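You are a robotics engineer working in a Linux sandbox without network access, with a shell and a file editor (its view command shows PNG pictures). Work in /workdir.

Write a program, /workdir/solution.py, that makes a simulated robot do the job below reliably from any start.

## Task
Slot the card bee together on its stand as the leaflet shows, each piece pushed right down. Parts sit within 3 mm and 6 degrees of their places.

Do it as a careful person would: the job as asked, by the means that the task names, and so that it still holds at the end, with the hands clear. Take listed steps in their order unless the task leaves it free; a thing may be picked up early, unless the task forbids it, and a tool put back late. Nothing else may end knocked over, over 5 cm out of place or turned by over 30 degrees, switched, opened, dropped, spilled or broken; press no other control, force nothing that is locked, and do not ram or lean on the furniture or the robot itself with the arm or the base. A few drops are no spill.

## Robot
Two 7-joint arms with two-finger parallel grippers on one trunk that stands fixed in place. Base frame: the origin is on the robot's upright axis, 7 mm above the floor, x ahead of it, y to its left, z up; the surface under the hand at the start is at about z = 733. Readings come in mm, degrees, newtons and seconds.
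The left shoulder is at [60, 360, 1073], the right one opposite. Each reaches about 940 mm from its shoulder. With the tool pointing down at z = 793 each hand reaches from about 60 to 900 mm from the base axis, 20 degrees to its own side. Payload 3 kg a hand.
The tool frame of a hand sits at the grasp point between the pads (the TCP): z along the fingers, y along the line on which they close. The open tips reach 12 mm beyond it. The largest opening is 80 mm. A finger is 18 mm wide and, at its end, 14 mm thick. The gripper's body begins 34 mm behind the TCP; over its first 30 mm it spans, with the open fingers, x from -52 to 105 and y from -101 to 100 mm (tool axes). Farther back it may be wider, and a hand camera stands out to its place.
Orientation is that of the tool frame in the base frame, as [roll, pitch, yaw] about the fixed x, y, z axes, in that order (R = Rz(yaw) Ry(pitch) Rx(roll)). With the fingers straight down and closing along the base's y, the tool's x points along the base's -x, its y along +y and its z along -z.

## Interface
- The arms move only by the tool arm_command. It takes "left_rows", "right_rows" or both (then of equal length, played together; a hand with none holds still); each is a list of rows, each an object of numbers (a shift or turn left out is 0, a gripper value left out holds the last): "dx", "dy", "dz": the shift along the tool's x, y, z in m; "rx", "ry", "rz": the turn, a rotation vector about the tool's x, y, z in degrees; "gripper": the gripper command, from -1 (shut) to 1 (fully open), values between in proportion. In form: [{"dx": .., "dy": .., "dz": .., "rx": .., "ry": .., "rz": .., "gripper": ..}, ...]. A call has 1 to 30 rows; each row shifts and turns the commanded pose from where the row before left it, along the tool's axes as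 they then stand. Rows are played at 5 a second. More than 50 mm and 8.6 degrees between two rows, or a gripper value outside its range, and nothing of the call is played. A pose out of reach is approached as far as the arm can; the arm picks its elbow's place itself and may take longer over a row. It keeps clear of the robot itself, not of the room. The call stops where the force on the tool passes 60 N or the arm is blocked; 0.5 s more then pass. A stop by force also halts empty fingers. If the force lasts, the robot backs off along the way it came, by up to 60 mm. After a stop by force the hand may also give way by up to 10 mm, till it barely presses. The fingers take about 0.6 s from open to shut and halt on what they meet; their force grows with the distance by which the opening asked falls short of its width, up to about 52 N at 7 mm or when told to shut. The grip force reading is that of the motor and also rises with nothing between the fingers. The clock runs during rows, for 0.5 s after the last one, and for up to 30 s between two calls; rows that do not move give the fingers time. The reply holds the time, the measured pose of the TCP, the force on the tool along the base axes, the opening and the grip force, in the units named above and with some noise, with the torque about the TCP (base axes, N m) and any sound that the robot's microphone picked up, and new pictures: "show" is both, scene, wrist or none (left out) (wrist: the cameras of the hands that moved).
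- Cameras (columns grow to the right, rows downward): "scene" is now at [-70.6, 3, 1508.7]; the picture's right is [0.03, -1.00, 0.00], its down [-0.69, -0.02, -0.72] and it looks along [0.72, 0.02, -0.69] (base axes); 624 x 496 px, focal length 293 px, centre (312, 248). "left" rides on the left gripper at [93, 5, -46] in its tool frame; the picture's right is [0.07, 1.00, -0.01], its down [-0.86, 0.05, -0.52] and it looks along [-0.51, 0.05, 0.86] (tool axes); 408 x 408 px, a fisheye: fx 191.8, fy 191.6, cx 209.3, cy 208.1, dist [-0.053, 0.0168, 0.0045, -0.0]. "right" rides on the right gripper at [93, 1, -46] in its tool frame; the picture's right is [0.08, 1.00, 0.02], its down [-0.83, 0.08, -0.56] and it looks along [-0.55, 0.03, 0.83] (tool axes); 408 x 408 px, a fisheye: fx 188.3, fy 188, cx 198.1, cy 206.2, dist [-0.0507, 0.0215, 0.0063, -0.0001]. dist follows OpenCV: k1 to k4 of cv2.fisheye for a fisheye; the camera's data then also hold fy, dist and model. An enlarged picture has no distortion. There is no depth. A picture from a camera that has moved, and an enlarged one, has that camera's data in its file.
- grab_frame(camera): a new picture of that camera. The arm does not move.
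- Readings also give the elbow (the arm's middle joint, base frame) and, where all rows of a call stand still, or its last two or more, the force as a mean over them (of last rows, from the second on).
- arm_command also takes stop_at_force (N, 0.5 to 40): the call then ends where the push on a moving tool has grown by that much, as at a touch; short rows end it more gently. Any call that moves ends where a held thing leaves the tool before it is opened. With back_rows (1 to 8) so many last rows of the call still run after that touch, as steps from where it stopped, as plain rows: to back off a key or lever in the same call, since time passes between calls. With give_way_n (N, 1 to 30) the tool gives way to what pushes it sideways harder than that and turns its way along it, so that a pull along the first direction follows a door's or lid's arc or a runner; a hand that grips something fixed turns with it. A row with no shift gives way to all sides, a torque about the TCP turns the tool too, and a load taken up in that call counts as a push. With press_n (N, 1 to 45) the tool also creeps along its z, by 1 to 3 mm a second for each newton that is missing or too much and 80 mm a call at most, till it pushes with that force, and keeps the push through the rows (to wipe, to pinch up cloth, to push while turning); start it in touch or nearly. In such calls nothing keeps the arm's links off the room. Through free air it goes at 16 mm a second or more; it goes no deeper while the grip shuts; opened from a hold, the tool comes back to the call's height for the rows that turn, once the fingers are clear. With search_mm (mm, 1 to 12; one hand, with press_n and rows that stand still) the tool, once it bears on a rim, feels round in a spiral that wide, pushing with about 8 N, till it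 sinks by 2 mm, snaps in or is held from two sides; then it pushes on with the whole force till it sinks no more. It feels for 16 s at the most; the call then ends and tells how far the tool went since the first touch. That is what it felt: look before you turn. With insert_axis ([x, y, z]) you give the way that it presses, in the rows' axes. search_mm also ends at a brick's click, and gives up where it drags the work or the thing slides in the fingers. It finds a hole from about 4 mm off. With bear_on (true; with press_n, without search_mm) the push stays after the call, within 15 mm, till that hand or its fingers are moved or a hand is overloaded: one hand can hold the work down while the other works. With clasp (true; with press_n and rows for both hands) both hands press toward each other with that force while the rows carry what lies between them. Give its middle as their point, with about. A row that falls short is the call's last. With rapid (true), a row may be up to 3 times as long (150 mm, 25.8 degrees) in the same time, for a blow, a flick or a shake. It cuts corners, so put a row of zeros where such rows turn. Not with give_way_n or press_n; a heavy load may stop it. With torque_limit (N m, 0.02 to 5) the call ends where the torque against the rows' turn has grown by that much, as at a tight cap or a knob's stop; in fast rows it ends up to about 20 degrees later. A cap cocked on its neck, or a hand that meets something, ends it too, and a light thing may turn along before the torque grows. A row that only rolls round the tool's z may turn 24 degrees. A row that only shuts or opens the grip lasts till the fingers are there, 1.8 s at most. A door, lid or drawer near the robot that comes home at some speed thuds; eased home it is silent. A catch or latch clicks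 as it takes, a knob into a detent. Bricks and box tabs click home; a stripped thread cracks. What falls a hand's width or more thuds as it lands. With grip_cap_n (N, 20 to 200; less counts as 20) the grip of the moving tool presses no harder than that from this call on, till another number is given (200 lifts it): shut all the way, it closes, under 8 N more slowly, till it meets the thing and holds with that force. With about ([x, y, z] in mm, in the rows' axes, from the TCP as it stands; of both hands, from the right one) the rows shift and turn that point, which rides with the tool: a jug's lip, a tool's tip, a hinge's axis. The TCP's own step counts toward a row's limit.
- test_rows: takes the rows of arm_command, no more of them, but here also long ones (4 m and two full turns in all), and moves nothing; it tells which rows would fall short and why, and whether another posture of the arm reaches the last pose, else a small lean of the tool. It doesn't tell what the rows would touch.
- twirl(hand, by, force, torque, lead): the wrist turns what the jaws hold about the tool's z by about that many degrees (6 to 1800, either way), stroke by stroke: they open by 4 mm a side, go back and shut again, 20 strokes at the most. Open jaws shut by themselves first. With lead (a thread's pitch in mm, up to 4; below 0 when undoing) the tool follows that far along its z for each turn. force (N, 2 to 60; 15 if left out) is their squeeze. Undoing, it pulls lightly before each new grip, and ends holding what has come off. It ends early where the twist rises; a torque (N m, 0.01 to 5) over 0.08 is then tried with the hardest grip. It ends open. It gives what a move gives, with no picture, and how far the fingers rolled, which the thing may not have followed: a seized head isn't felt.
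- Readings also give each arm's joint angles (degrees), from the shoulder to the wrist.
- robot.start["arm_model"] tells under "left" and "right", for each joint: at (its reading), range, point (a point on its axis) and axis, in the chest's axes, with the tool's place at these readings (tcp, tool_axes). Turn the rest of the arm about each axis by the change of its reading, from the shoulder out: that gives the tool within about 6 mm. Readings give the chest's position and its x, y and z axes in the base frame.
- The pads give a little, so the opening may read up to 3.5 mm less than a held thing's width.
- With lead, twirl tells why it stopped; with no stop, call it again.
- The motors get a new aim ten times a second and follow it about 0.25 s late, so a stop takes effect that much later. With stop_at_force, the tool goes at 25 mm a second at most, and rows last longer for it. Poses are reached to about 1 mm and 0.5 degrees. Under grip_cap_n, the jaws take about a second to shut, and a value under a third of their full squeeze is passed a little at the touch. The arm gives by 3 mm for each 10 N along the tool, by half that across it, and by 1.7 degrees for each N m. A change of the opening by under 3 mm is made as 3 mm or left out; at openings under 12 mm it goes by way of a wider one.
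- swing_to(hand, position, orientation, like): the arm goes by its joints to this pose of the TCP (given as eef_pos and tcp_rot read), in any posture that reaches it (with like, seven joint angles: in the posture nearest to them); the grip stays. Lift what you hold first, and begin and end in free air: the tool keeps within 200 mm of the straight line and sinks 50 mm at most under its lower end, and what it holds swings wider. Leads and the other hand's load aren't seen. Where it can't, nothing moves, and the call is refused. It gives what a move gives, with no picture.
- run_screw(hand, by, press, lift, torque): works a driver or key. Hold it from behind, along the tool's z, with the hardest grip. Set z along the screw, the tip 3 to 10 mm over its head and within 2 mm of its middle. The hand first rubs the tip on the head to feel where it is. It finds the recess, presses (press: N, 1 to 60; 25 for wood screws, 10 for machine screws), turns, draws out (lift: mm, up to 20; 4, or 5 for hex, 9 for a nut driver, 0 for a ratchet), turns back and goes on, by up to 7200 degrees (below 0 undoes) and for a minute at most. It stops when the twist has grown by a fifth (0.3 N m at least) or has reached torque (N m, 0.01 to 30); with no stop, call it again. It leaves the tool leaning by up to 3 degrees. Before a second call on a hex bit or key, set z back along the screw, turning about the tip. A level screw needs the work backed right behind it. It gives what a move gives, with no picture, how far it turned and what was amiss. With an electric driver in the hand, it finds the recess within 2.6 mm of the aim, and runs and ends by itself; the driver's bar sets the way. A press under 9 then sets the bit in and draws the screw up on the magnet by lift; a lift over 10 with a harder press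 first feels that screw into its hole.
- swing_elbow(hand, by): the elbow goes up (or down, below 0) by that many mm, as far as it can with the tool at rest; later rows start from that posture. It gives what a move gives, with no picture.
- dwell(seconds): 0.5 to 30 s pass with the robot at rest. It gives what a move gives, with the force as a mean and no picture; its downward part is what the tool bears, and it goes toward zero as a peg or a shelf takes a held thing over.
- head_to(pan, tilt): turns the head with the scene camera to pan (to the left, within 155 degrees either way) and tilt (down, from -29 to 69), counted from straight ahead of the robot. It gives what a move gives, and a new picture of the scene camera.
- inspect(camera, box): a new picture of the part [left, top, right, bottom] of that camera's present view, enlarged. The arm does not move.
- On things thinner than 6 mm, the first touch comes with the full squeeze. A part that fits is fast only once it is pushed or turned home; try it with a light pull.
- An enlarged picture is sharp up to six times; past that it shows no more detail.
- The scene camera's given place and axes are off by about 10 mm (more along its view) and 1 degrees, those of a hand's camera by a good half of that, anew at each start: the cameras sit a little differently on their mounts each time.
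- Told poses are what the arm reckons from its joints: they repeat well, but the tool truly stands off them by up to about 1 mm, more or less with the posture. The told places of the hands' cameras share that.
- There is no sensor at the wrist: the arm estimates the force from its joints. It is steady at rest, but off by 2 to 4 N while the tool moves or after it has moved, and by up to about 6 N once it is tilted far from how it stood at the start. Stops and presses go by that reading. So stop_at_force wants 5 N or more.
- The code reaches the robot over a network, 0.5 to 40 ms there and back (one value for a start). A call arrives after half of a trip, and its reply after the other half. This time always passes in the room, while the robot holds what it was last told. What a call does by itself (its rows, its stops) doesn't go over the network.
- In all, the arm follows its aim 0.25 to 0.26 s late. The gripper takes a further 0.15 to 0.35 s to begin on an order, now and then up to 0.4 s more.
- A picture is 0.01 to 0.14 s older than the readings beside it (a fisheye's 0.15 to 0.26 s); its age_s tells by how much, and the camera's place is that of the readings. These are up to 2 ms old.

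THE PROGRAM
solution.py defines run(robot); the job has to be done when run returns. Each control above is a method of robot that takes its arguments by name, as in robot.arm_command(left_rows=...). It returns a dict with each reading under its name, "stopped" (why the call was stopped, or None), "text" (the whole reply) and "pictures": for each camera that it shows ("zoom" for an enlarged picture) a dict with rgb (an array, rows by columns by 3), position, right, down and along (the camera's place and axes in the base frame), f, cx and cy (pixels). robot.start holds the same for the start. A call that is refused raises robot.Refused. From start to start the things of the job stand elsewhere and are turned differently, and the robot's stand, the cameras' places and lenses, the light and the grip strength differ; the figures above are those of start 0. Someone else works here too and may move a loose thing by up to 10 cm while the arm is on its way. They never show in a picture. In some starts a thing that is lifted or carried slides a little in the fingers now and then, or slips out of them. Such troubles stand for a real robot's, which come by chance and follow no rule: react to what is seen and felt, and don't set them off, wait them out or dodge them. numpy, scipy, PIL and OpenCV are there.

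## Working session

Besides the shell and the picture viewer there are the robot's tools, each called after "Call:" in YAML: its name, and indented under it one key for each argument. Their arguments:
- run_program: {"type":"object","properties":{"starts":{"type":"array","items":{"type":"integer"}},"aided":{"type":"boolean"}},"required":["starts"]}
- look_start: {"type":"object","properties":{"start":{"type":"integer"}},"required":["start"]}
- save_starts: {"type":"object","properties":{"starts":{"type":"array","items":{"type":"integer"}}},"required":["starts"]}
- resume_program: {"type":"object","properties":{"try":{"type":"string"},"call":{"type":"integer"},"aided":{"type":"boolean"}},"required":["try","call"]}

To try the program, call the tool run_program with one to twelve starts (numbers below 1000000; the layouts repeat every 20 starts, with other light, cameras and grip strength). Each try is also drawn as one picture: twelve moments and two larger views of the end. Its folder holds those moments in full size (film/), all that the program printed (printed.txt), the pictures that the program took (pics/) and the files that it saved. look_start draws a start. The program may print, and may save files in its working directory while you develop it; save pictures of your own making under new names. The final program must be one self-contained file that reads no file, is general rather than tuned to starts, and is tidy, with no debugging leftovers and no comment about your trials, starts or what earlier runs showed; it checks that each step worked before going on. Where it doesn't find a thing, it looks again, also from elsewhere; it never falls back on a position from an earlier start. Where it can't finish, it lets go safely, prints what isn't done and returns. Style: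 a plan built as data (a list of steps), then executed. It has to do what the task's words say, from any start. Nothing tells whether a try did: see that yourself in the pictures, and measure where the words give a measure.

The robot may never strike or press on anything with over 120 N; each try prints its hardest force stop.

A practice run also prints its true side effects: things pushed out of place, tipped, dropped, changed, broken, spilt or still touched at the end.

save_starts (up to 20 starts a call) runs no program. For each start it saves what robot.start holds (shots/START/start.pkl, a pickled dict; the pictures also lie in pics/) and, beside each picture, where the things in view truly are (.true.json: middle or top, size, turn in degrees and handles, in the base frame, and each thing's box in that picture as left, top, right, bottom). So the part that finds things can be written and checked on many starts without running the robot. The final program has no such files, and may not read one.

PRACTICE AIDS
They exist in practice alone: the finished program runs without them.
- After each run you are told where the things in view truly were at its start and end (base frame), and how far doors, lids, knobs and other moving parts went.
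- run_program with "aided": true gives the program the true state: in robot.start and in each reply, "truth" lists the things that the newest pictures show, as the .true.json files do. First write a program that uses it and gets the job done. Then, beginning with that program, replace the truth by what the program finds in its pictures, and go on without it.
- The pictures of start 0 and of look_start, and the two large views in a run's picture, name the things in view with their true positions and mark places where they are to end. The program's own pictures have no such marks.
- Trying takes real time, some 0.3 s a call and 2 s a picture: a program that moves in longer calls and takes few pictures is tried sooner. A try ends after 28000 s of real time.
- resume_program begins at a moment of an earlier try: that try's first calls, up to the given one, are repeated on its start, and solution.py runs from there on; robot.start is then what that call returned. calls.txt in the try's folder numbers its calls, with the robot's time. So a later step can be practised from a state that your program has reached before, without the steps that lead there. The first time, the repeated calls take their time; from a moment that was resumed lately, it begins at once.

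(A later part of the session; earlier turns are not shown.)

```bash
cd /workdir; sed -n 1,330p src/e_handling.py
```

```text
# ---------------------------------------------------------------------------- handling the pieces

# Where the finger tips go on each kind of piece: beside its middle line, and above the end of its slot.
Grip = namedtuple("Grip", "beside above")
GRIPS = {BODY: Grip((-12,), 10), LARGE_DISC: Grip((0,), 28.5), YELLOW_DISC: Grip((-15, 15), 18),
         SMALL_DISC: Grip((-14, 14), 13), FEELERS: Grip((-17, 17), 31), WING: Grip((0,), 50)}
PICK_OPENING, RELEASE_OPENING, WIDE_OPENING, PUSH_OPENINGS = 12.0, 7.5, 24.0, (26.0, 6.0)
LIFT = 22.0
SKEW = 20.0
SKIM, HOVER = -0.8, -1.8


def planar(vectors):
    """Vectors seen from above, as complex numbers."""
    return vectors[..., 0] + 1j * vectors[..., 1]


def spatial(number):
    return np.array([number.real, number.imag, 0.0])


# A way to guide a lying piece by its rim: the tool pose just clear of it, the one that bears on it, and the opening.
Cradle = namedtuple("Cradle", "clear bearing opening")


class Cradles:
    """The ways to set both open finger tips against the rim of a lying piece, without squeezing it."""

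    def __init__(self, piece):
        self.piece = piece
        axes = np.exp(1j * np.radians(np.arange(0, 180, 6)))[:, None]
        lanes, half = np.arange(-piece.shape.radius - 20, piece.shape.radius + 20), FINGER.high[0]
        rim = piece.outside(piece.shape.edges.points[piece.shape.edges.colours == RIM])
        rim = (planar(rim - piece.middle) / axes)[:, None]
        across = np.where(np.abs(rim.real - lanes[:, None]) < half, rim.imag, np.nan)
        sides = np.array([np.fmin.reduce(across, axis=-1), np.fmax.reduce(across, axis=-1)])
        ahead, behind = (np.arctan((np.roll(sides, -step, axis=-1) - sides) / step) for step in (4, -4))
        normals = np.exp(0.5j * (ahead + behind)) * np.reshape((1j, -1j), (2, 1, 1))
        usable = ((np.abs(ahead - behind) < 0.6).all(axis=0) & (np.abs(normals.sum(axis=0)) > 0.9)
                  & (np.abs(sides[1] - sides[0] - 46) < 32))
        self.normals = (normals * axes)[:, usable]
        self.contacts = ((lanes + half * np.clip(5 * normals.real, -1, 1) + 1j * sides) * axes)[:, usable]
        self.spots = ((lanes + 1j * sides.mean(axis=0)) * axes)[usable]
        self.headings = np.broadcast_to(np.angle(axes, deg=True), usable.shape)[usable]
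        self.openings = (sides[1] - sides[0])[usable]

    def suiting(self, twist, exact):
        """Those that guide the piece along a twist, the best first."""
        piece = self.piece
        travel = planar(moved(twist, piece.middle))
        force, moment = travel / abs(travel), twist[1, 0] / abs(travel) * (0.6 * piece.shape.radius) ** 2
        slant = abs(np.angle(force / planar(piece.pose[:3, 2]), deg=True))
        if piece.shape is FEELERS:
            return self.for_feelers(slant)
        if piece.shape is BODY:
            return itertools.chain(self.for_body(slant, moment, exact), self.forked(force, moment))
        return self.forked(force, moment)

    def tips_at(self, x, z, swing=0):
        return pressing(self.piece.outside((x, 0, z)), heading_of(self.piece.pose[:, 2]) + swing, 0)

    def for_feelers(self, slant):
        """Their rim is too fine for a V: the tips go astride the foot, or together between the stalks."""
        if slant < 75:
            yield Cradle(self.tips_at(0, 7), self.tips_at(0, 20), 22 * self.piece.size.value + 4.5)
        if slant > 135:
            yield Cradle(self.tips_at(0, 53, 90), self.tips_at(0, 44, 90), 6)

    def for_body(self, slant, moment, exact):
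        """It goes top first with the tips behind its tab, and any way, though not exactly, by its neck."""
        if slant < 15 and abs(moment) < 16:
            behind = BODY.low[2] - FINGER.high[0] / self.piece.size.value
            yield Cradle(self.tips_at(-14, behind - 5), self.tips_at(-14, behind), 16)
        if not exact:
            yield Cradle(self.tips_at(-62, 0, 90), self.tips_at(-62, 0, 90), 38 * self.piece.size.value + 4.5)

    def forked(self, force, moment):
        """The tips form a V that gives this force and moment with little friction."""
        moments = moment + np.reshape((-1, 1), (2, 1, 1)) * (0.4 * abs(moment) + 6)
        span = self.contacts[1] - self.contacts[0]
        second = span / np.abs(span) * (np.linspace(-1.2, 1.2, 25)[:, None]
                                        + 1j * (moments - (self.contacts[0].conj() * force).imag) / np.abs(span))
        slants = np.abs(np.angle([(force - second) / self.normals[0], second / self.normals[1]], deg=True))
        slants = slants.max(axis=0).min(axis=1).max(axis=0)
        order = np.argsort(slants + 10 * np.abs(np.abs(self.normals.sum(axis=0)) - 1.3) + 200 / self.openings)
        for index in order[slants[order] < 26][:60:6]:
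            pose = pressing(self.piece.middle + spatial(self.spots[index]), self.headings[index], 0)
            yield Cradle(shift(*-7 * unit(spatial(self.normals[:, index].sum()))) @ pose, pose, self.openings[index])


class Handler(Workshop):
    """Gets a piece into the fingers, however it stands or lies, and carries it."""

    def holding(self):
        return 0.8 < self.arm.opening < 4.4

    # -- a piece that stands

    def holds_on(self, piece, leans=(0, -25, 25, -50, 50)):
        """The ways to hold a piece for slotting it in, as tool poses in its frame."""
        grip = GRIPS[piece.shape]
        return [shift(*np.multiply((x, 0, grip.above), self.size.value)) @ turn("y", lean) @ pointing_down(TIP * UP, flip)
                for x in grip.beside for lean in leans for flip in (0, 180)]

    def merit_of(self, piece, pose, opening):
        """How well the hand gets to this pose at the piece; minus infinity if it does not."""
        if hand_tilt(pose) > 55 or not self.arm.reaches(pose):
            return -np.inf
        room = self.hand_clearance([pose @ shift(z=-back) for back in (0, 12, 30, 60)], opening, self.others(piece)).min()
        if room < 0:
            return -np.inf
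        return (min(room, 3) - hand_tilt(pose) / 6 - abs(self.arm.wrist_turn(pose)) / 200
                - self.arm.distance_to(pose[:3, 3]) / 100)

    def is_wedged(self, piece):
        """Whether the piece stands with its slot on a rail of the rack, and so would take the rack along."""
        return self.rack.distance(piece.outside([(0, y, piece.shape.low[2] + 7) for y in range(-2, 3)])).max() < 0.7

    def best_hold(self, piece, seats):
        """The hold that suits both where the piece stands and one of the seats, or None."""
        if piece.upper_normal[2] > 0.5:
            return None
        options = []
        for hold in self.holds_on(piece):
            merit = self.merit_of(piece, piece.pose @ hold, PICK_OPENING - 2)
            if merit > -np.inf and self.is_wedged(piece):
                merit += self.rack.inside(moved(piece.pose @ hold, (20, 0, -60)))[1] / 2  # room for the other hand
            if merit > -np.inf:
                options.append((merit + max(self.merit_of(piece, seat @ hold, RELEASE_OPENING) for seat in seats), hold))
        merit, hold = max(options, key=lambda option: option[0], default=(-np.inf, None))
        return hold if merit > -np.inf else None

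    def look_aslant(self, piece, pose):
        """A view of the piece's face from beside and above a tool pose at it."""
        sides = [shift(z=100) @ pose @ shift(y=side) for side in (-90, 90)]
        aside = min(sides, key=lambda side: self.arm.distance_to(side[:3, 3]) - 5 * side[2, 3])
        if norm((self.arm.tool.pose - pose)[:2, 3]) < 30:
            self.arm.go(shift(z=100) @ pose, aside)
        else:
            self.travel(self.arm, aside)
        return self.look(self.arm, piece.middle, 110)

    def take(self, piece, hold, opening=PICK_OPENING):
        """Grips a standing piece by its faces, well centred so that nothing is jolted."""
        arm, name = self.arm, piece.shape.name
        arm.grip(opening)
        views = [self.look_aslant(piece, piece.pose @ hold)]
        before = piece.pose  # DEBUG
        base = next(base for base in (self.rack, self.stand, piece) if piece.rides_on(base))
        self.fit(self.riders(base), views, {base: 2.5 * ON_TABLE}, 8, 400)
        self.fit([piece], views, {piece: (1, 1, 0.5, 2, 1, 2)}, 5, 400)
        if self.belief(piece, views) < SEEN:
            DEBUG('take0', name, step_between(before, piece.pose), self.belief(piece, views), views=views)
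            raise Trouble(f"the {name} is not where it was")
        arm.go(piece.pose @ hold @ shift(z=-70), piece.pose @ hold @ shift(z=-34), pace=25)
        arm.settle(piece.pose @ hold @ shift(z=-32), (1, 0.6, 3))
        views.append(self.look(arm, piece.middle + 10 * UP, 55))
        middle = piece.pose  # DEBUG
        self.fit(self.riders(base), views, {base: (1.5, 1.5, 0.4, 0, 0, 0.75), views[0].stance: 2 * ARM_ERROR}, 5, 400)
        foot = piece.shape.low[2]
        leanings = [piece.pose @ shift(z=foot) @ turn("x", lean) @ shift(z=-foot) for lean in (0, -2, 2, -4, 4)]
        self.try_poses(piece, views, leanings, (0.8, 1.6, 0.8, 1.6, 0.8, 2.5))
        self.fit([piece], views, {piece: (0.5, 1, 0.5, 1, 0.5, 1.5), views[0].stance: ARM_ERROR}, 2, 1)
        DEBUG('take', name, step_between(before, middle), step_between(middle, piece.pose), views[0].stance.place, [round(self.belief(piece, [v]), 2) for v in views], round(hand_tilt(piece.pose @ hold)), views=views)
        if self.belief(piece, views[1:]) < SEEN:
            raise Trouble(f"the {name} is not where it was")
        if not arm.move(piece.pose @ hold @ shift(z=-26), piece.pose @ hold, pace=5, stop_at_force=8):
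            raise Trouble(f"the fingers met something at the {name}")
        arm.settle(piece.pose @ hold, (1.0, 0.25, 1.0))
        self.close_on(piece)

    def close_on(self, piece):
        arm, opening = self.arm, self.arm.opening
        piece.put(piece.pose, arm.tool)
        arm.grip(0, grip_cap_n=60)
        if arm.opening > CARD + 1.4:  # a piece that is gripped askew needs room to swing
            arm.move(shift(z=12) @ arm.tool.pose, pace=3)
        if not self.holding():
            DEBUG('grip', arm.opening)
            arm.grip(opening)
            self.lose(piece)
            raise Trouble(f"the {piece.shape.name} is not alone between the fingers")
        normal = piece.local[:3, 1]
        piece.local = turn_onto(normal, (0, np.sign(normal[1]), 0)) @ piece.local
        piece.local[1, 3] = 0

    # -- a piece in the fingers

    def presses_beside(self):
        """Where the other hand can come from and hold the rack down beside this one; the best leverage first."""
        tops = RACK.faces.points[(RACK.faces.normals[:, 2] > 0) & (RACK.faces.points[:, :2] * (1, -1) > 30).all(axis=1)]
        tops = tops[np.unique(tops // (20, 6, 4), axis=0, return_index=True)[1]]
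        things = self.things + hand_parts(shift(z=25) @ self.arm.tool.pose, CARD) + self.arm.parts[:3]
        for spot in self.rack.outside(tops[np.argsort(-tops[:, 1] - tops[:, 0] / 20)]):
            for swing in (0, 30, 60):
                press = pressing(spot, heading_of(-self.rack.pose[:, 1]) + swing, -18)
                aside = shift(*100 * self.rack.pose[:3, 0]) @ press @ shift(z=-220)
                way = [aside, *poses_along(aside, press @ shift(z=-30), 50, 90), press @ shift(z=-12)]
                if (self.helper.reaches(press) and self.hand_clearance(way, 0, things).min() > 5
                        and self.helper.could_follow(way)):
                    yield aside, press

    def rock_loose(self, piece):
        """Works the held piece upwards by rocking it under a light pull, so that it comes off without a jerk."""
        arm, start, resting = self.arm, self.arm.tool.place, self.arm.force
        pivot = piece.local @ shift(z=piece.shape.low[2] + 6)
        rocking = [pivot @ turn("x", angle) @ np.linalg.inv(pivot) for angle in (4, -4, 4, -4, 0)]
        line = arm.tool.pose[:3, :3] @ unit(pivot[:3, 3])
        for wanted in np.linspace(12, 21, 24):
            height, pull = arm.tool.place[2] - start[2], arm.force - resting
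            DEBUG('pull', arm.tool.place - start, pull)
            if height > LIFT or (height > 7 and pull @ line < 5):
                break
            arm.move(*shift(*(pull - wanted * line) / 5) @ arm.tool.pose @ rocking, pace=5, twist=4.5)
        arm.move(shift(z=10) @ arm.tool.pose, pace=1.5, stop_at_force=12)

    def pull_off(self, piece, aside, press):
        """Draws a wedged piece off the rack while the other hand holds that down."""
        helper = self.helper
        self.travel(helper, aside)
        helper.grip(0)
        if self.touch_down(helper, press) is None:
            raise Trouble("the rack is not under the fingers")
        helper.move(shift(z=-18) @ helper.tool.pose, pace=1.5)  # the arm gives: this presses with about 30 N
        DEBUG('holding down', self.rack.inside(helper.tool.place), hand_heading(press), helper.force)
        self.rock_loose(piece)
        helper.move(shift(z=26) @ helper.tool.pose, pace=2)
        helper.move(press @ shift(z=-30), aside, pace=20)

    def square_to_holder(self, piece, foot):
        """Turns the held piece upright and in line with the rails, so that it does not bind between them."""
        normal = piece.pose[:3, 1]
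        square = max((sign * axis for axis in self.rack.pose[:3, :2].T for sign in (-1, 1)), key=normal.dot)
        DEBUG('askew', self.rack.inside(foot), step_between(np.eye(4), turn_onto(normal, square))[3:], self.rack.distance(piece.skin).min())
        if angle_between(normal, square) < 9:
            self.arm.move(about(foot, turn_onto(normal, square)) @ self.arm.tool.pose, pace=3, twist=2)

    def rack_stayed(self, foot, lift):
        """Whether the rack fits the hand's picture better where it stood than lifted by one spot."""
        view, merits = self.look(self.arm, foot + lift, 60), []
        for spot in (foot, foot + lift):
            pivot = Frame(local=shift(*spot))
            rack = Part(RACK, self.size, pivot, shift(*-foot) @ self.rack.pose)
            things = [rack if thing is self.rack else thing for thing in self.things]
            fit([(rack, view)], {pivot: (1.5, 1.5, 1.5, 3, 3, 2)}, things, 8)
            merits.append(agreement(rack, [view], things))
        DEBUG('drawn', np.round(merits, 2).tolist(), views=[view])
        return merits[0] >= merits[1]

    def lift(self, piece):
        """Lifts the piece that has just been gripped clear of what it stood in."""
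        arm, start, foot = self.arm, self.arm.tool.pose, piece.outside((0, 0, piece.shape.low[2] + 6))
        on_rack = self.rack.distance(piece.skin).min() < 3
        hold_down = self.is_wedged(piece) and next(self.presses_beside(), None)
        if hold_down:
            self.pull_off(piece, *hold_down)
        elif on_rack:
            self.square_to_holder(piece, foot)
        arm.rise(max(0, start[2, 3] + LIFT - arm.tool.place[2]), pace=5)
        if on_rack and not self.rack_stayed(foot, (arm.tool.place[2] - start[2, 3]) * UP):
            arm.move(start, pace=2, stop_at_force=8)
            arm.grip(PICK_OPENING)
            raise Trouble(f"the {piece.shape.name} sticks in the rack")

    def carry(self, piece, end):
        """Takes the held piece to the tool pose `end`: clear of everything, low and over bare table where it can."""
        arm, start = self.arm, self.arm.tool.pose
        places = [start[:3, 3]]
        for heading in hand_heading(start) + np.arange(0, 360, 45):
            line = start[:3, 3] + np.outer(np.arange(10, 400, 10), towards(heading))
            places.append(line[np.argmax(self.off_work(line) > 45)])
        places += [self.rack.outside((BOARD.high + 50) * (x, y, 0)) for x in (-1, 1) for y in (-1, 1)]
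        beside = [self.stand.outside(towards(heading) * (195, 125, 0)) for heading in range(0, 360, 45)]
        lifts = [shift(*place[:2] - start[:2, 3], lift) @ start for place in places for lift in (0, 25, 50, 85)]
        turned = [shift(*place[:2] - end[:2, 3], height - end[2, 3]) @ end for place in places[1:] + beside
                  for height in (start[2, 3], start[2, 3] + 85, end[2, 3])]

        def toll(spots):
            return (1 + (spots[..., 2] - self.table.place[2]) / 50 + 9 * (self.inland(spots) < 90)
                    + 8 * (self.off_work(spots) < 25))

        way = self.way_through(lifts + turned + [end], moved(np.linalg.inv(arm.tool.pose), piece.skin[::2]),
                               self.others(piece) + [self.slab] + self.helper.parts[:3], toll,
                               lambda distance: np.minimum(1.5 + distance / 20, 7))
        DEBUG('route', way and [(pose[:3, 3] - self.table.place).round().tolist() for pose in way])
        if way is None:
            high = self.table.place[2] + 260
            way = [start, *(shift(z=high - pose[2, 3]) @ pose for pose in (start, end)), end]
        arm.go(*way[1:], pace=22, twist=6)

    # -- a piece that lies

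    def stroke(self, way, opening, depth, pace=5.0, widen=0.0):
        """Lowers the finger tips till they touch, aims `depth` below the touch, and follows the way."""
        arm = self.arm
        arm.grip(opening)
        self.travel(arm, way[0] @ shift(z=-100))
        height = self.touch_down(arm, way[0])
        level = shift(z=0 if height is None else height - depth)
        for first, last in itertools.pairwise(way):
            if not arm.move(level @ first, level @ last, pace=pace, twist=pace / 2, stop_at_force=15 + 20 * (depth > 0)):
                break
        DEBUG('stroke', arm.name, way[0][:3, 3], round(hand_heading(way[0])), round(hand_tilt(way[0])), round(opening), height and round(height, 1), step_between(level @ way[-1], arm.tool.pose)[:3], arm.force)
        arm.grip(min(opening + widen, 80))
        arm.move(shift(z=depth + 5) @ arm.tool.pose, pace=1.5)
        arm.go(arm.tool.pose @ shift(z=-100), pace=20)

    def sight_lying(self, piece):
        """Measures a piece that lies on the table near the hand."""
        near_bee = self.off_bee(piece.middle) < 160
        self.arm.go(shift(z=120 * near_bee) @ self.arm.tool.pose,
                    pointing_down(piece.middle + (115 + 120 * near_bee) * UP, hand_heading(self.arm.tool.pose)))
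        view = self.look(self.arm, piece.middle, piece.shape.radius + 45)
        before = piece.pose  # DEBUG
        if self.try_poses(piece, [view], [piece.pose], 4 * IN_PLANE) < 0.85:
            self.find(piece, [view], scatter(piece.pose, (40, 0, 40, 0, 180, 0), 10000), 4 * IN_PLANE)
            self.find_turn(piece, [view], 2 * IN_PLANE)
        DEBUG('lying', step_between(before, piece.pose)[::2], round(self.belief(piece, [view]), 2), views=[view], extra=[self.slab])
        if self.belief(piece, [view]) < SEEN:
            raise Trouble(f"the {piece.shape.name} did not slide along")
        return view

    def push(self, piece, motions, exact=False):
        """Pushes a lying piece along an arc, by the first of the motions for which there is a cradle and room."""
        cradles, others = Cradles(piece), self.others(piece)
        for motion in motions:
            twist = logm(motion).real
            length = norm(moved(twist, piece.middle))
```

```bash
cd /workdir; sed -n 331,600p src/e_handling.py
```

```text
            arc = expm(np.linspace(0, twist, 4 * int(max(length / 60, abs(twist[1, 0]) * 6) + 1) + 1))
            inland, room = self.inland(swept(arc, [piece.middle])), self.clearance(piece.skin[::2], arc, others)
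            if (length < 0.5 or inland.min() < min(inland[0], inland[-1], 45) - 1
                    or (room < np.minimum(room[0] - 0.5 + np.linspace(0, length / 20, len(arc)), 8)).any()):
                continue
            for (clear, bearing, opening), flip in itertools.product(cradles.suiting(twist, exact), (0, 180)):
                way = [clear, *arc @ bearing, motion @ clear] @ turn("z", flip)
                if (all(map(self.arm.reaches, way)) and self.hand_clearance(way[:1], opening, [piece])[0] > 1.2
                        and self.hand_clearance(way, opening, others).min() > 2.5
                        and self.hand_clearance(way[-1:], opening + 16, others)[0] > 2.5):
                    DEBUG('push', piece.shape.name, piece.middle, moved(motion, piece.middle), round(np.degrees(twist[1, 0])))
                    self.stroke([way[0], *way[1::4], way[-1]], opening, SKIM, widen=16)
                    piece.put(motion @ piece.pose, self.table)
                    return self.sight_lying(piece)
        return None

    def legs_towards(self, piece, goal):
        """Motions of a lying piece that bring it nearer to a pose, by way of bare table; the best first."""
        def toll(spots):
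            return (1 + np.interp(self.off_work(spots), (0, 40, piece.shape.radius + 50), (60, 4, 0))
                    + np.interp(self.inland(spots), (0, 45, 90), (60, 4, 0))
                    + np.interp(self.arm.distance_to(spots), (320, 385, REACH - 100, REACH), (30, 0, 0, 10)))

        spots = np.array([piece.middle, moved(goal, piece.shape.middle * self.size.value)] + [
            piece.middle + length * towards(heading) for length in (45, 100, 170, 260) for heading in range(0, 360, 12)])
        costs = fares(spots, toll)
        left = dijkstra(costs, indices=1)
        swing = wrapped(heading_of(goal[:, 2]) - heading_of(piece.pose[:, 2]))
        legs = [(left[index] + 2 * abs(wrapped(swing - part)), index, part) for index in range(1, len(spots))
                for part in {np.clip(swing, -100, 100), swing / 2, 0, -35, 35}
                if norm(spots[index] - spots[0]) < 300 and (index == 1 or self.inland(spots[index]) > 45)]
        for rest, index, part in sorted(legs, key=lambda leg: leg[0] + 0.7 * costs[0, leg[1]] + self.variety.uniform(0, 25)):
            if rest < left[0] + 2 * abs(swing) + 100:
                yield shift(*(spots[index] - spots[0])[:2]) @ about(piece.middle, turn("z", part))

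    def is_flat(self, piece):
        return piece.skin[:, 2].max() < self.table.place[2] + 2 * CARD

    def push_to(self, piece, place):
        """Pushes a lying piece to about a place; False if it was not moved."""
        for leg in range(12):
            way = (place - piece.middle)[:2]
            if norm(way) < 70 or not self.push(piece, self.legs_towards(piece, shift(*way) @ piece.pose)):
                break
        return leg > 0

    def clear_way_for(self, piece):
        """Pushes aside the other fallen pieces that lie between this one and the left corner."""
        def remoteness(piece):
            return norm(piece.middle - self.bay)

        siding = self.slab.outside((320, -120, 0))
        for other in sorted(filter(self.is_flat, self.others(piece)), key=remoteness):
            if remoteness(other) < remoteness(piece) + 50 and norm(other.middle - siding) > 120:
                self.push_to(other, siding)

    def brink_grip(self, piece):
        """The level tool pose for taking a piece at the front or the left edge, and that edge."""
        margin = max(piece.shape.high[0], -piece.shape.low[0]) + 35
        options = []
        for inward, along, heading in (((1, 0, 0), (0, -1, 0), -SKEW), ((0, -1, 0), (1, 0, 0), SKEW - 90)):
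            spot = np.multiply(along, margin) + CARD / 2 * UP
            pose = self.slab.pose @ pointing_down(spot, heading - 90) @ turn("x", 90) @ shift(z=-TIP - 7.5)
            edge = (np.multiply(along, margin - 25), np.multiply(along, margin + 110)), inward
            options.append((abs(self.arm.distance_to(pose[:3, 3]) - 400), pose, edge))
        for _, pose, edge in sorted(options, key=lambda option: option[0]):
            if self.arm.could_follow([one @ shift(z=-45) for one in self.raising(pose, 70)[::-1]] + [pose]):
                return np.linalg.inv(self.slab.pose) @ pose, edge
        raise Trouble("the table's edge is out of reach")

    @staticmethod
    def raising(pose, length):
        """Tool poses that raise a lying piece like a lid, about a line `length` ahead of the level hand."""
        ahead, hinge = pose[:3, 2], moved(pose, (0, 0, length))
        axis = unit(np.cross(UP, ahead))
        return [shift(*(60 * ahead + 10 * UP) * angle / 90) @ about(hinge, poses_from([0, 0, 0, *angle * axis])) @ pose
                for angle in range(0, 91, 18)]

    def sight_edge(self, ends, inward):
        view = self.look_from(self.arm, self.slab.outside(np.mean(ends, axis=0)), 180 if inward[1] else 90, 280, 150)
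        before = self.slab.pose  # DEBUG
        self.find_table_edge(view, ends, inward, np.arange(-40, 40, 1.0), np.arange(-2, 2.1, 0.5))
        self.fit([self.slab], [view], {self.slab: 2 * ON_TABLE}, 5)
        DEBUG('edge', inward, step_between(before, self.slab.pose), views=[view], extra=[self.slab])

    def push_to_brink(self, piece):
        """Pushes a lying piece till its top juts over the table's edge; returns the hold there, or None."""
        level, edge = self.brink_grip(piece)
        self.sight_edge(*edge)
        holds = [hold for hold in self.holds_on(piece, [0]) if (piece.pose @ hold)[2, 1] * level[2, 1] > 0]

        def short_of_brink(hold, distance):
            return self.slab.pose @ level @ shift(z=distance) @ np.linalg.inv(hold)

        hold = max(holds, key=lambda hold: self.inland(moved(short_of_brink(hold, 0), piece.shape.middle)))
        for _ in range(18):
            pose = piece.pose @ hold
            miss = step_between(self.slab.pose @ level, pose)
            gap = -self.inland(moved(pose, [(-9, 0, TIP), (9, 0, TIP)])).max()
            DEBUG('miss', miss[::2], round(gap, 1))
            if abs(miss[4]) < 11 + miss[2] / 15 and abs(miss[0]) < 25 and miss[2] < 110:
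                if 2 < gap < 7:
                    return hold
                aim = pose @ shift(z=gap - 4.5 + 10 * (gap < -25))
                view = self.push(piece, [aim @ turn("y", -share * miss[4]) @ np.linalg.inv(pose) for share in (1, 0.5, 0)],
                                 exact=gap < 2)
                if view:
                    self.fit([self.slab], [view], {self.slab: ON_TABLE}, 3)
                    continue
            if not self.push(piece, self.legs_towards(piece, short_of_brink(hold, 75))):
                break
        return None

    def take_at_brink(self, piece):
        """Takes a lying piece by its faces at the table's edge. The right arm only passes it on to the left."""
        arm = self.arm
        if arm.side < 0:
            return self.push_to(piece, self.bay)
        self.clear_way_for(piece)
        hold = self.push_to_brink(piece)
        if hold is None:
            return False
        pose = shift(z=1) @ piece.pose @ hold
        arc = self.raising(pose, hold[2, 3] - piece.shape.low[2] * self.size.value)
        arm.grip(WIDE_OPENING)
        self.travel(arm, arc[-1] @ shift(z=-45))
        arm.go(*(one @ shift(z=-45) for one in arc[::-1]), twist=6)
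        arm.settle(pose @ shift(z=-40), (1, 1, 2))
        arm.move(pose, pace=5, stop_at_force=10)
        self.close_on(piece)
        arm.go(*(shift(z=4) @ one for one in arc), pace=12, twist=6)
        arm.raise_elbow()
        return True

    # -- a piece that leans or is lodged

    def slides_of(self, piece):
        """Straight slides towards the bare table, the better ones first: the way, its shifts, and the gain at each."""
        base = self.rack if self.off_rack(piece.middle) < self.off_bee(piece.middle) else self.stand
        slides, skin = [], piece.skin[::3]
        for heading in heading_of(base.pose[:, 0]) + np.arange(0, 360, 15):
            shifts = np.array([shift(*length * towards(heading)) for length in range(0, 150, 6)])
            room, middles = self.clearance(skin, shifts, self.others(piece)), swept(shifts, [piece.middle])[:, 0]
            gains = (np.minimum(self.off_work(swept(shifts, skin)), 50).mean(axis=1) - np.arange(len(shifts))
                     + np.minimum(self.off_bee(middles), 130) / 3
                     - np.maximum(self.arm.distance_to(middles) - (REACH - 110), 0))
            free = (room > min(-2.5, room[0] - 1)) & (self.inland(middles) > 45)
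            slides.append((towards(heading), shifts, (gains - gains[0]) * np.cumprod(free)))
        slides.sort(key=lambda slide: -slide[2].max() * self.variety.uniform(0.8, 1))
        return [slide for slide in slides[:10] if slide[2].max() > max(3, slides[0][2].max() / 3)]

    def slide_from(self, piece, spots, shifts, gains, opening, depth, overlap=0):
        """Makes a slide with the finger tips on the first of the spots at which the hand has room for it."""
        def has_room(poses, things):
            return (self.hand_clearance(poses, opening, things + [self.slab]) > 1.2) & [*map(self.arm.reaches, poses)]

        for lean in (12 * (depth > 0), -20, 20, -42, 42):
            poses = np.array([pressing(spot, heading_of(shifts[1, :, 3]) + swing, lean)
                              for swing in (0, 180, 30, -150, -30, 150, 90, -90) for spot in spots])
            for pose in poses[has_room(poses, self.others(piece) + [piece] * (depth < 0))][:6]:
                met = self.hand_clearance(shifts[:6] @ shift(z=overlap) @ pose, opening, [piece]) < 0.3
                way = shifts @ shifts[np.argmax(met)] @ pose
                gained = gains * np.cumprod(has_room([pose @ shift(z=-25), *way], self.others(piece)))[1:] * met.any()
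                if gained.max() > max(3, gains.max() / 3):
                    DEBUG('slide', piece.shape.name, depth, overlap, lean, round(gained.max()), shifts[np.argmax(gained), :2, 3])
                    self.stroke([pose, way[np.argmax(gained)]], opening, depth, 4)
                    piece.put(shifts[np.argmax(gained)] @ piece.pose, self.table)
                    return True
        return False

    def shove_clear(self, piece):
        """Pushes a piece by its rim off what it lies on or against, with the tips as far down as there is room."""
        middle_plane, slides = piece.outside(piece.shape.skin * (1, 0, 1)), self.slides_of(piece)
        for sink, opening in itertools.product((16, 10, 6, 3, 0), PUSH_OPENINGS):
            for way, shifts, gains in slides:
                lane = middle_plane[np.abs((middle_plane - piece.middle) @ np.cross(UP, way)) < 10]
                rear = lane[lane @ way < (lane @ way).min() + 3].mean(axis=0)
                spots = [rear - back * way + aside * np.cross(UP, way) - sink * UP
                         for back, aside in ((14, 0), (22, 0), (7, 0), (14, -7), (14, 7))]
                if self.slide_from(piece, spots, shifts, gains, opening, HOVER, sink / 3):
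                    return True
        return False

    def drag_clear(self, piece):
        """Draws a piece a short way by a light press on its face, where its rim is out of reach."""
        faces = piece.shape.faces
        inner = (faces.normals @ piece.pose[2, :3] > 0.6) & (piece.shape.solids[0].flat_distance(faces.points) < -4)
        spots = piece.outside(faces.points[inner])
        spread = spots[np.argsort(norm(spots - piece.middle) + 4 * spots[:, 2])][::len(spots) // 8 + 1]
        freest = spots[np.argsort(-self.off_work(spots))][:len(spots) // 5 + 1]
        spots = np.vstack([spread, self.variety.permutation(freest)[:6]])
        return inner.any() and any(self.slide_from(piece, spots, shifts[:6], gains[:6], min(PUSH_OPENINGS), 3)
                                   for _, shifts, gains in self.slides_of(piece)[:4])

    def pinches_on(self, piece):
        """Ways to pinch whatever part of a piece is uppermost, as tool poses."""
        normal, skin = piece.upper_normal, piece.skin
        level = unit(np.cross(normal, UP))
        plane = np.eye(4)
        plane[:3] = np.c_[level, normal, np.cross(level, normal), piece.middle]
        slant = 90 - angle_between(normal, UP)
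        for lean, across in itertools.product((0, -25, 25), (0, -10, 10, -20, 20, -40, 40)):
            lane = plane @ turn("y", lean) @ shift(x=across)
            points = moved(np.linalg.inv(lane), skin)
            top = points[np.abs(points[:, 0]) < 3, 2].max(initial=-999)
            if (piece.distance(moved(lane, [(x, 0, top - 7) for x in (-3, 0, 3)])) < 0).sum() >= 2:
                for mismatch, flip in itertools.product({min(slant, limit) for limit in (0, 12, 25)}, (0, 180)):
                    yield lane @ shift(z=top - 6) @ turn("x", -mismatch) @ pointing_down((TIP - 7) * UP, flip)

    def fish_out(self, piece):
        """Pinches a piece that cannot be used as it stands, and lays it on the bare table."""
        options = [(self.merit_of(piece, pose, 18) - norm((pose[:3, 3] - piece.middle)[:2]) / 30
                    - 20 * abs(pose[:3, 2] @ piece.upper_normal), pose) for pose in self.pinches_on(piece)]
        merit, pose = max(options, key=lambda option: option[0], default=(-np.inf, None))
        if merit == -np.inf:
            return False
        self.take(piece, np.linalg.inv(piece.pose) @ pose, 18)
        self.lift(piece)
        self.lay_down(piece)
        return True

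    def lay_down(self, piece):
        """Lays the held piece on the arm's free place, tipping it away from the edges."""
        arm = self.arm
        pose = pointing_down(self.bay, 225) @ turn("x", -25)
        lowest = moved(pose @ piece.local, piece.shape.skin * self.size.value)[:, 2].min()
        pose = shift(z=max(self.table.place[2] - lowest + 2, 25)) @ pose
        self.carry(piece, shift(z=20) @ pose)
        arm.move(pose, pace=4, stop_at_force=8)
        arm.grip(70)
        self.lose(piece)
        arm.rise(60, pace=15)

    def retrieve(self, piece):
        """Brings a piece that cannot be taken as it is a stage further, in the best way for which there is room."""
        flat, place = self.is_flat(piece), piece.middle
        try:
            for action in (self.take_at_brink if flat else self.fish_out, self.shove_clear, self.drag_clear):
                for self.arm, self.helper in (self.arms, self.arms[::-1]):
                    self.park_both()
                    if action(piece) or norm(piece.middle - place) > 25:
                        return
        finally:
            self.arm, self.helper = self.arms
        raise Trouble(f"there is no room for the fingers at the {piece.shape.name}")

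    def fetch(self, piece, seats):
        """Gets the piece into the fingers so that it can be put into one of the seats."""
        if self.held:
            self.lay_down(self.held)
            self.take_stock()
        for _ in range(8):
            if piece not in self.things:
                raise Trouble(f"the {piece.shape.name} was not found")
            hold = self.best_hold(piece, seats)
            if hold is None:
                self.retrieve(piece)
            else:
                self.take(piece, hold)
            if self.held:
                self.lift(piece)
                return
            self.take_stock()
        raise Trouble(f"the {piece.shape.name} does not come free")
```

```bash
cd /workdir; cat src/f_job.py
```

```text
# ---------------------------------------------------------------------------- building the bee

# A place in the bee: the kind of piece, the kind it is slotted onto, and where and how turned it sits there.
Joint = namedtuple("Joint", "shape host x z heading")
MIDDLE = Joint(LARGE_DISC, BODY, 0, 0, 90)
NEAT, PASSABLE = 0.6, 0.9
BEE_HEADING = -65.0
WEDGED_ROOM = 100.0  # at a wedged piece the hand leans this far back, to let the other one hold the rack
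BEE_OUTLINE = np.array([(-103, 0, 0), (99, 0, 0), *itertools.product((-72, 72), (-22, 22), [0]),
                        *itertools.product(range(-72, 73, 24), (-45, 45), [0])])


class Builder(Handler):
    """The steps of the job."""

    def __init__(self, robot):
        super().__init__(robot)
        self.site, self.stand_set = None, False
        self.vantage = Frame()
        self.mounted, self.done = {}, set()

    def do(self, step):
        step.action(self, *filter(None, [step.joint]))
        self.done.add(step)

    def has_done(self, step):
        return step in self.done and (step.joint is None or step.joint in self.mounted)

    # -- setting out the work

    @property
    def rack_drawn(self):
        return self.rack.local[:3, 3] - self.rack_home

    def best_layout(self):
        """How far to slide the rack, and a site for the stand, so that all is in reach and has room."""
        outline = BEE_OUTLINE * self.size.value
        sites = self.table.pose @ table_poses(range(320, 760, 10), range(-400, 200, 10), [BEE_HEADING])
        outlines = swept(sites, outline)
        usable = ((self.arm.distance_to(outlines[:, 2:]).max(axis=1) < REACH)
                  & (self.off_rack(outlines + self.rack_drawn).min(axis=1) > 15))
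        sites = self.stand.pose[None] if self.stand_set else sites[usable]
        outlines = swept(sites, outline)
        leaning = [WEDGED_ROOM * (piece in self.things and self.is_wedged(piece)) for piece in self.pieces]
        holders = self.rack.outside([(x, y + 10 + more, 0) for (_, x, y, *_), more in zip(STOCK, leaning)])
        options = []
        for slide in itertools.product(range(0, -200, -20), range(0, 440, 20), [0]):
            if self.arm.distance_to(holders + slide).max() < REACH:
                gaps, *on_return = (self.off_rack(outlines - stage).min(axis=1)
                                    for stage in np.linspace(slide, -self.rack_drawn, 6))
                costs = (np.maximum(0, 260 - self.inland(sites[:, :3, 3])) + np.maximum(0, 130 - gaps) + 999 * (gaps < 85)
                         + 999 * (sites[:, 1, 3] > self.rack.place[1] + slide[1] - 250)
                         + (80 + 0.15 * norm(slide)) * any(slide) + 4 * np.clip(20 - np.min(on_return, axis=0), 0, 40)
                         + 3 * max(0, self.arm.distance_to(holders + slide).max() - REACH + 15))
                options.append((costs.min(), slide, np.argmin(costs)))
        cost, slide, index = min(options, default=(999, 0, 0))
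        if cost >= 999:
            raise Trouble("there is no room to build")
        return np.array(slide), sites[index]

    def slide_rack(self, slide, pace):
        """Slides the rack by the free strip along its front."""
        stock = self.riders(self.rack)[1:]

        def merit(way):
            return all(map(self.arm.reaches, way)), min(*self.hand_clearance(way[:1], 76, stock),
                                                        *self.hand_clearance(way[1:], 76, self.others(self.rack)))

        presses = [pressing(self.rack.outside((x, -114, 8)), heading_of(-self.rack.pose[:, 1]), lean)
                   for x in (52, 7, -38) for lean in (-10, -15, -20)]
        self.stroke(max(([press, shift(*slide) @ press] for press in presses), key=merit), 76, 5.5, pace)
        self.rack.local = shift(*slide) @ self.rack.local
        self.park(self.arm)
        self.refind(self.rack)

    def make_room(self):
        """Slides the rack if its pieces are out of reach or leave no good site for the stand."""
        self.park(self.helper)
        for _ in range(3):
            slide, self.site = self.best_layout()
            if not slide.any():
                return
            self.slide_rack(slide, pace=2)
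        raise Trouble("the rack does not slide")

    def return_rack(self):
        """Slides the rack back to where it stood, as far as it keeps clear of the bee."""
        def cost(slide):
            gaps = self.off_rack(self.stand.outside(BEE_OUTLINE) - np.linspace(0, slide, 20)[:, None]).min(axis=1)
            return norm(self.rack_drawn + slide) + np.interp(gaps[1:].min(), (4, 12, 25), (999, 20, 0)) * slide.any()

        for _ in range(3):
            slide = min(np.array(list(itertools.product(range(-80, 240, 8), range(-480, 80, 8), [0]))), key=cost)
            if norm(slide) < 15 or norm(self.rack_drawn) < 35:
                break
            self.park(self.helper)
            self.slide_rack(slide, pace=5)
        if norm(self.rack_drawn) > 50:
            print("Not done: the rack is not all the way back")

    def set_stand(self):
        """Carries the stand by its block to the site."""
        arm, site = self.helper, self.site
        if self.stand.pose[:3, 0] @ site[:3, 0] < 0:
            self.stand.local = self.stand.local @ turn("z", 180)
        holds = [pointing_down((0, 0, 32 * self.size.value - 1), side) for side in (0, 180)]
        hold = min(holds, key=lambda hold: max(abs(arm.wrist_turn(pose @ hold)) for pose in (self.stand.pose, site)))
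        self.park(self.arm)
        arm.grip(55)
        self.travel(arm, shift(z=70) @ self.stand.pose @ hold)
        view = self.look(arm, self.stand.middle, 75)
        self.fit([self.stand], [view], {self.stand: 2 * ON_TABLE, view.stance: ARM_ERROR}, 6)
        if self.belief(self.stand, [view]) < SEEN:
            raise Trouble("the stand is not where it was")
        if not arm.move(self.stand.pose @ hold, pace=5, stop_at_force=10):
            raise Trouble("the fingers met something above the stand")
        arm.grip(0, grip_cap_n=25)
        if not 20 < arm.opening < 34:
            raise Trouble("the stand's block is not between the fingers")
        halfway = poses_along(self.stand.pose, site, norm(site[:3, 3] - self.stand.place) / 2 + 1, 360)[0]
        detour = max(0, 100 - self.off_rack(np.linspace(self.stand.place, site[:3, 3], 9)[2:]).min()) * self.rack.pose[:3, 0]
        carried = (arm.move(shift(z=4) @ arm.tool.pose, pace=2)
                   and arm.move(*(shift(z=4) @ pose @ hold for pose in (shift(*2 * detour) @ halfway, site)), pace=20, twist=5))
        arm.move(shift(z=(site @ hold)[2, 3] - arm.tool.place[2]) @ arm.tool.pose, pace=2, stop_at_force=10)
        stood = arm.tool.pose @ np.linalg.inv(hold)
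        self.stand.local = shift(*stood[:2, 3]) @ turn("z", heading_of(stood[:, 0]))
        self.let_go_of_stand()
        if not carried:
            raise Trouble("the stand did not get to its site")
        self.stand_set = True
        self.post_helper()

    def let_go_of_stand(self):
        """Opens the fingers and wipes them down the block, till it is seen not to cling to a pad."""
        arm, pose = self.helper, self.helper.tool.pose
        for depth in (3.5, 8, 8):
            arm.grip(36)
            arm.move(shift(z=-depth) @ pose, pace=0.8, stop_at_force=6)
            arm.grip(80)
            view = self.look(arm, self.stand.middle, 75)
            belief = self.try_poses(self.stand, [view], [self.stand.pose], 2 * ON_TABLE)
            DEBUG('let go', belief, self.stand.inside(arm.tool.place), views=[view])
            if belief > SEEN:
                return

    def post_helper(self):
        """Puts the right hand where its camera sees the faces of all the bee's pieces."""
        aim = self.stand.place + 75 * UP
        post = max((self.lookout(self.helper, aim, heading_of(self.stand.pose[:, 0]) + angle, 420, 0.55, -25)
                    for angle in (-45, -37, -30, 30, -60)), key=self.helper.reaches)
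        if np.abs(step_between(self.helper.tool.pose, post)).max() > 40:
            self.helper.grip(80)
            self.travel(self.helper, post)
            self.vantage = Frame()
            view = self.watch(self.stand.place + 45 * UP)
            self.fit(self.riders(self.stand), [view], {self.vantage: 3 * ARM_ERROR, self.stand: ON_TABLE}, 10, 600)
            DEBUG('post', self.vantage.place, self.belief(self.stand, [view]), views=[view])
            if self.belief(self.stand, [view]) < SEEN:
                raise Trouble("the stand is not where it was")

    def watch(self, target):
        view = self.look(self.helper, target, 95)
        view.stance = self.vantage
        return view

    # -- slotting a piece in

    def host_of(self, joint):
        return next(part for part in (self.stand, *self.mounted.values()) if part.shape is joint.host)

    def seats_of(self, joint):
        """Where the joint's piece belongs; all but the body are the same either way round."""
        seat = self.host_of(joint).pose @ shift(*np.multiply((joint.x, 0, joint.z), self.size.value))
        return [seat @ turn("z", joint.heading + flip) for flip in ((0,) if joint.shape is BODY else (0, 180))]

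    def seat_of(self, joint, piece):
        return max(self.seats_of(joint), key=lambda seat: seat[:3, 0] @ piece.pose[:3, 0])

    def misfit(self, joint, piece):
        return step_between(self.seat_of(joint, piece), piece.pose)

    def lead_of(self, joint):
        """How far above its seat the piece begins to enter."""
        skin = joint.host.skin
        mouth = skin[norm(skin[:, :2] - (joint.x, 0)) < 7, 2].max()
        return (mouth - joint.z - joint.shape.low[2]) * self.size.value

    def is_in_slot(self, joint, piece):
        miss = self.misfit(joint, piece)
        return piece in self.things and norm(miss[:2]) < 10 and abs(miss[2]) < self.lead_of(joint) - 5 and norm(miss[3:]) < 25

    def error_of(self, joint):
        """What share of the tolerance the mounted piece uses up; a wing also answers for its disc."""
        miss = self.misfit(joint, self.mounted[joint])
        return max(norm(miss[:2]) / 3, miss[2] / 2.2, norm(miss[3:]) / 6, joint.shape is WING and self.error_of(MIDDLE))

    def sight_joint(self, joint, piece):
        """Measures the held piece against its slot, with the cameras of both hands."""
        host = self.host_of(joint)
        mouth = self.seat_of(joint, piece)[:3, 3] + (self.lead_of(joint) + piece.shape.low[2] * self.size.value) * UP
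        views = [self.watch(mouth), self.look(self.arm, mouth, 75)]
        bee = [part for part in self.things if host.rides_on(part)]
        held_as = piece.local
        b = [self.stand.pose, piece.local, host.local, self.vantage.place]  # DEBUG
        self.fit(self.riders(self.stand), views, {self.stand: 2 * ON_TABLE, self.vantage: ARM_ERROR}, 7, 400)
        if self.try_poses(piece, views[:1], [piece.pose], 4 * IN_PLANE) < SURE:
            self.find(piece, views[:1], scatter(piece.pose, 20 * IN_PLANE, 5000), 3 * IN_PLANE)
        self.fit(bee + [piece], views, {**{part: PLAY for part in bee}, self.stand: (1, 1, 0.3, 0, 0, 0.5),
                                        piece: (1, 0.2, 1, 0.4, 1, 0.4), self.vantage: ARM_ERROR}, 2.5, 100)
        DEBUG('sight', step_between(b[0], self.stand.pose), step_between(b[1], piece.local), step_between(b[2], host.local), self.vantage.place - b[3], [round(self.belief(p, [v]), 2) for p in (host, piece) for v in views], views=views)
        for part in (host, piece):
            if self.belief(part, views) < 0.6:
                piece.local = held_as
                raise Trouble(f"the {part.shape.name} is not where it should be")

    def above_seat(self, joint, piece, height):
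        return self.seat_of(joint, piece) @ shift(z=height) @ np.linalg.inv(piece.local)

    def bring(self, joint, piece):
        """Carries the held piece to above its slot, clear of what is built so far."""
        top = max(thing.skin[:, 2].max() for thing in self.riders(self.stand))
        seats = self.seats_of(joint)
        tools = [seat @ np.linalg.inv(piece.local) for seat in seats]
        tool = max(tools, key=lambda tool: (self.arm.reaches(tool), self.merit_of(piece, tool, CARD) > -np.inf,
                                            min(norm(wrist_of(tool) - wrist_of(self.helper.tool.pose)), 240), -tool[0, 0]))
        self.carry(piece, shift(z=top + 22 - seats[0][2, 3] - piece.shape.low[2] * self.size.value) @ tool)
        self.sight_joint(joint, piece)
        self.arm.go(self.above_seat(joint, piece, self.misfit(joint, piece)[2]), pace=8, twist=4)

    def slot_in(self, joint, piece):
        """Lowers the held piece into its slot; where it catches, it is drawn out and measured anew."""
        arm, lead = self.arm, self.lead_of(joint)
        for _ in range(5):
            arm.move(self.above_seat(joint, piece, lead + 4), pace=5, stop_at_force=8)
            self.check_grip(piece)
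            self.sight_joint(joint, piece)
            arm.settle(self.above_seat(joint, piece, lead + 2))
            if arm.move(self.above_seat(joint, piece, lead - 10), pace=2, stop_at_force=7) and self.sink(joint, piece):
                return
        raise Trouble(f"the {piece.shape.name} does not go into its slot")

    def sink(self, joint, piece):
        """Slides the held piece down its slot till it is nearly home; False if it catches on the way."""
        self.arm.move(self.above_seat(joint, piece, 2.5), pace=4, twist=2, stop_at_force=9)
        self.check_grip(piece)
        DEBUG('sink', self.misfit(joint, piece))
        return self.misfit(joint, piece)[2] < 6

    def check_grip(self, piece):
        if not self.holding():
            raise Trouble(f"the {piece.shape.name} slipped out of the fingers")

    def push_home(self, joint, piece):
        """Pushes the held piece right down in its slot and lets go of it."""
        arm = self.arm
        if joint.shape is WING:  # the disc has play, and the wing draws it square
            self.mounted[MIDDLE].put(self.seat_of(MIDDLE, self.mounted[MIDDLE]), self.host_of(MIDDLE))
        arm.settle(self.above_seat(joint, piece, 1.5), (0.4, 0.3, 1.0))
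        arm.move(self.above_seat(joint, piece, -1.2), pace=1.5, stop_at_force=8)
        DEBUG('home', self.misfit(joint, piece), arm.force, arm.opening)
        self.check_grip(piece)
        piece.put(piece.pose, self.host_of(joint))
        self.mounted[joint] = piece
        arm.grip(RELEASE_OPENING)
        arm.go(arm.tool.pose @ shift(z=-26), pace=4)

    def sight_bee(self, views, pieces):
        bee = self.riders(self.stand)
        stances = {view.stance: ARM_ERROR for view in views[:-1]}
        self.fit(bee, views, {self.stand: 1.5 * ON_TABLE, **stances}, 5, 200)
        for piece in pieces:
            self.fit(self.riders(piece), views, {piece: (1, 1, 2, 2, 2, 4)}, 6, 400)
        self.fit(bee, views, {**{part: PLAY for part in bee}, self.stand: (1, 1, 0.3, 0, 0, 0.5), **stances}, 2, 1)

    def true_up(self, joint):
        """Looks whether the piece sits right down and square, and sets it right if not."""
        piece = self.mounted[joint]
        for tries_left in (3, 2, 1, 0):
            pose = min((piece.pose @ hold for hold in self.holds_on(piece, [0])),
                       key=lambda pose: (not self.arm.reaches(pose), pose[0, 0]))
            own = self.look_aslant(piece, pose)
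            views = [self.watch(piece.middle), own]
            self.sight_bee(views, [piece.parent] * (joint.shape is WING) + [piece])
            DEBUG('seated', self.misfit(joint, piece), joint.shape is WING and self.misfit(MIDDLE, piece.parent), [round(self.belief(p, views), 2) for p in self.riders(self.stand)], views=views)
            if self.belief(piece, views) < 0.55:
                self.lose(piece)
                raise Trouble(f"the {piece.shape.name} is not in its place")
            hold = self.best_hold(piece, [self.seat_of(joint, piece)]) if tries_left else None
            if self.error_of(joint) < (PASSABLE if hold is None else NEAT):
                return
            if hold is None:
                raise Trouble(f"the {piece.shape.name} does not sit true")
            self.take(piece, hold)
            del self.mounted[joint]
            if not self.sink(joint, piece):
                self.slot_in(joint, piece)
            self.push_home(joint, piece)

    def piece_for(self, joint):
        """The piece to use: the one in hand, one that has fallen on or by the bee, else the handiest."""
        spare = [piece for piece in self.pieces if piece.shape is joint.shape and piece not in self.mounted.values()]
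        return max(spare, key=lambda piece: (
            piece is self.held, piece in self.things, self.is_in_slot(joint, piece), self.off_bee(piece.middle) < 0,
            self.best_hold(piece, self.seats_of(joint)) is not None))

    def mount(self, joint):
        piece = self.mounted.get(joint) or self.piece_for(joint)
        self.post_helper()
        if piece is not self.held and self.is_in_slot(joint, piece):
            piece.put(piece.pose, self.host_of(joint))
            self.mounted[joint] = piece
        else:
            if piece is not self.held:
                if piece.parent is self.rack and self.arm.distance_to(piece.middle) > REACH + 12:
                    self.make_room()
                self.fetch(piece, self.seats_of(joint))
                self.post_helper()
            if not self.mounted and norm(self.stand.place - self.site[:3, 3]) > 30:
                self.set_stand()
            self.bring(joint, piece)
            self.slot_in(joint, piece)
            self.push_home(joint, piece)
        self.true_up(joint)

    def inspect_bee(self):
        """Looks the whole bee over from three sides and sets right what has shifted."""
        self.post_helper()
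        for limit in (NEAT, PASSABLE, PASSABLE):
            aim = self.host_of(MIDDLE).middle + 15 * UP
            views = [self.look_from(self.arm, aim, heading, 260, 125) for heading in (95, 165)]
            views.insert(0, self.watch(aim))
            self.sight_bee(views, [piece for piece in self.mounted.values() if piece.shape is not BODY])
            for joint, piece in self.mounted.items():  # DEBUG
                DEBUG('  bee', piece.shape.name, self.misfit(joint, piece), round(self.belief(piece, views), 2))
            DEBUG('inspected', views=views)
            if min(self.belief(piece, views) for piece in self.mounted.values()) < 0.55:
                raise Trouble("a piece of the bee is not in its place")
            crooked = [joint for joint, piece in self.mounted.items()
                       if self.error_of(joint) > limit and not (joint is MIDDLE and self.riders(piece)[1:])]
            if not crooked:
                return
            for joint in crooked:
                self.true_up(joint)
        raise Trouble("the bee does not sit true")

    # -- after a mishap

    def lose(self, piece):
        for rider in self.riders(piece):
            super().lose(rider)
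        self.mounted = {joint: piece for joint, piece in self.mounted.items() if piece in self.things}

    def back_off(self):
        """Frees both hands from the work; a piece that is still held stays in the fingers."""
        self.arm.play([{}])
        if self.held and self.is_wedged(self.held):
            self.arm.grip(PICK_OPENING)
        if self.helper.opening > 1:
            self.helper.grip(80)
        for piece in self.pieces:
            if piece.parent is self.helper.tool or (piece is self.held and not self.holding()):
                self.lose(piece)
        for arm in (self.helper, self.arm):
            if arm.tool.place[2] < self.table.place[2] + 200:
                way = -arm.tool.pose[:3, 2] + (UP if self.held else 0)
                arm.move(shift(*45 * unit(way)) @ arm.tool.pose, pace=6)
            if arm is self.helper and norm(arm.tool.place - self.arm.tool.place) < 200:
                arm.move(arm.tool.pose @ shift(z=-150), pace=20)

    def recover(self):
        self.back_off()
        self.take_stock()

    def clear_hands(self):
        self.back_off()
        if self.held:
            self.lay_down(self.held)
        self.park_both()


Step = namedtuple("Step", "title action joint", defaults=[None])
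PLAN = [
    Step("find the things", Builder.survey),
    Step("bring the rack within reach", Builder.make_room),
    Step("set out the stand", Builder.set_stand),
    Step("body into the stand", Builder.mount, Joint(BODY, STAND, 12, 75, 0)),
    Step("large disc onto the middle", Builder.mount, MIDDLE),
    Step("front yellow disc", Builder.mount, Joint(YELLOW_DISC, BODY, -24, 0, 90)),
    Step("rear yellow disc", Builder.mount, Joint(YELLOW_DISC, BODY, 24, 0, 90)),
    Step("front small disc", Builder.mount, Joint(SMALL_DISC, BODY, -48, 0, 90)),
    Step("rear small disc", Builder.mount, Joint(SMALL_DISC, BODY, 48, 0, 90)),
    Step("feelers onto the head", Builder.mount, Joint(FEELERS, BODY, -88, 12, 90)),
    Step("check what the wings will cover", Builder.inspect_bee),
    Step("far wing", Builder.mount, Joint(WING, LARGE_DISC, 17, 22, 90)),
    Step("near wing", Builder.mount, Joint(WING, LARGE_DISC, -17, 22, 90)),
    Step("slide the rack back", Builder.return_rack),
    Step("check the whole bee", Builder.inspect_bee),
    Step("hands clear", Builder.clear_hands),
]
TRIES = 12


def execute(plan, builder):
    """Works through the plan and returns the steps that are left undone.

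    After a mishap everything is found again, and a piece that has come out of its place is mounted anew."""
    failures, troubled = Counter(), False
    while True:
        undone = [step for step in plan if not builder.has_done(step)]
        if not undone or failures[undone[0]] >= TRIES:
            return undone
        step = undone[0]
        try:
            STEP(builder, step.title, builder.done, troubled)
            if troubled and builder.done:
                builder.recover()
            else:
                builder.do(step)
            troubled = False
        except Exception as trouble:  # a refused call, or a fit with no result, is a mishap like any other
            print(f"{step.title}: {trouble}")
            DEBUG('TROUBLE', trouble if isinstance(trouble, Trouble) else traceback.format_exc())
            failures[step] += 1
            troubled = True


def run(robot):
    builder = Builder(robot)
    undone = execute(PLAN, builder)
    if undone:
        print("Not done:", "; ".join(step.title for step in undone[:-1] or undone))
        try:
            builder.clear_hands()
        except (Trouble, robot.Refused) as trouble:
            print("The hands could not be cleared:", trouble)
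```

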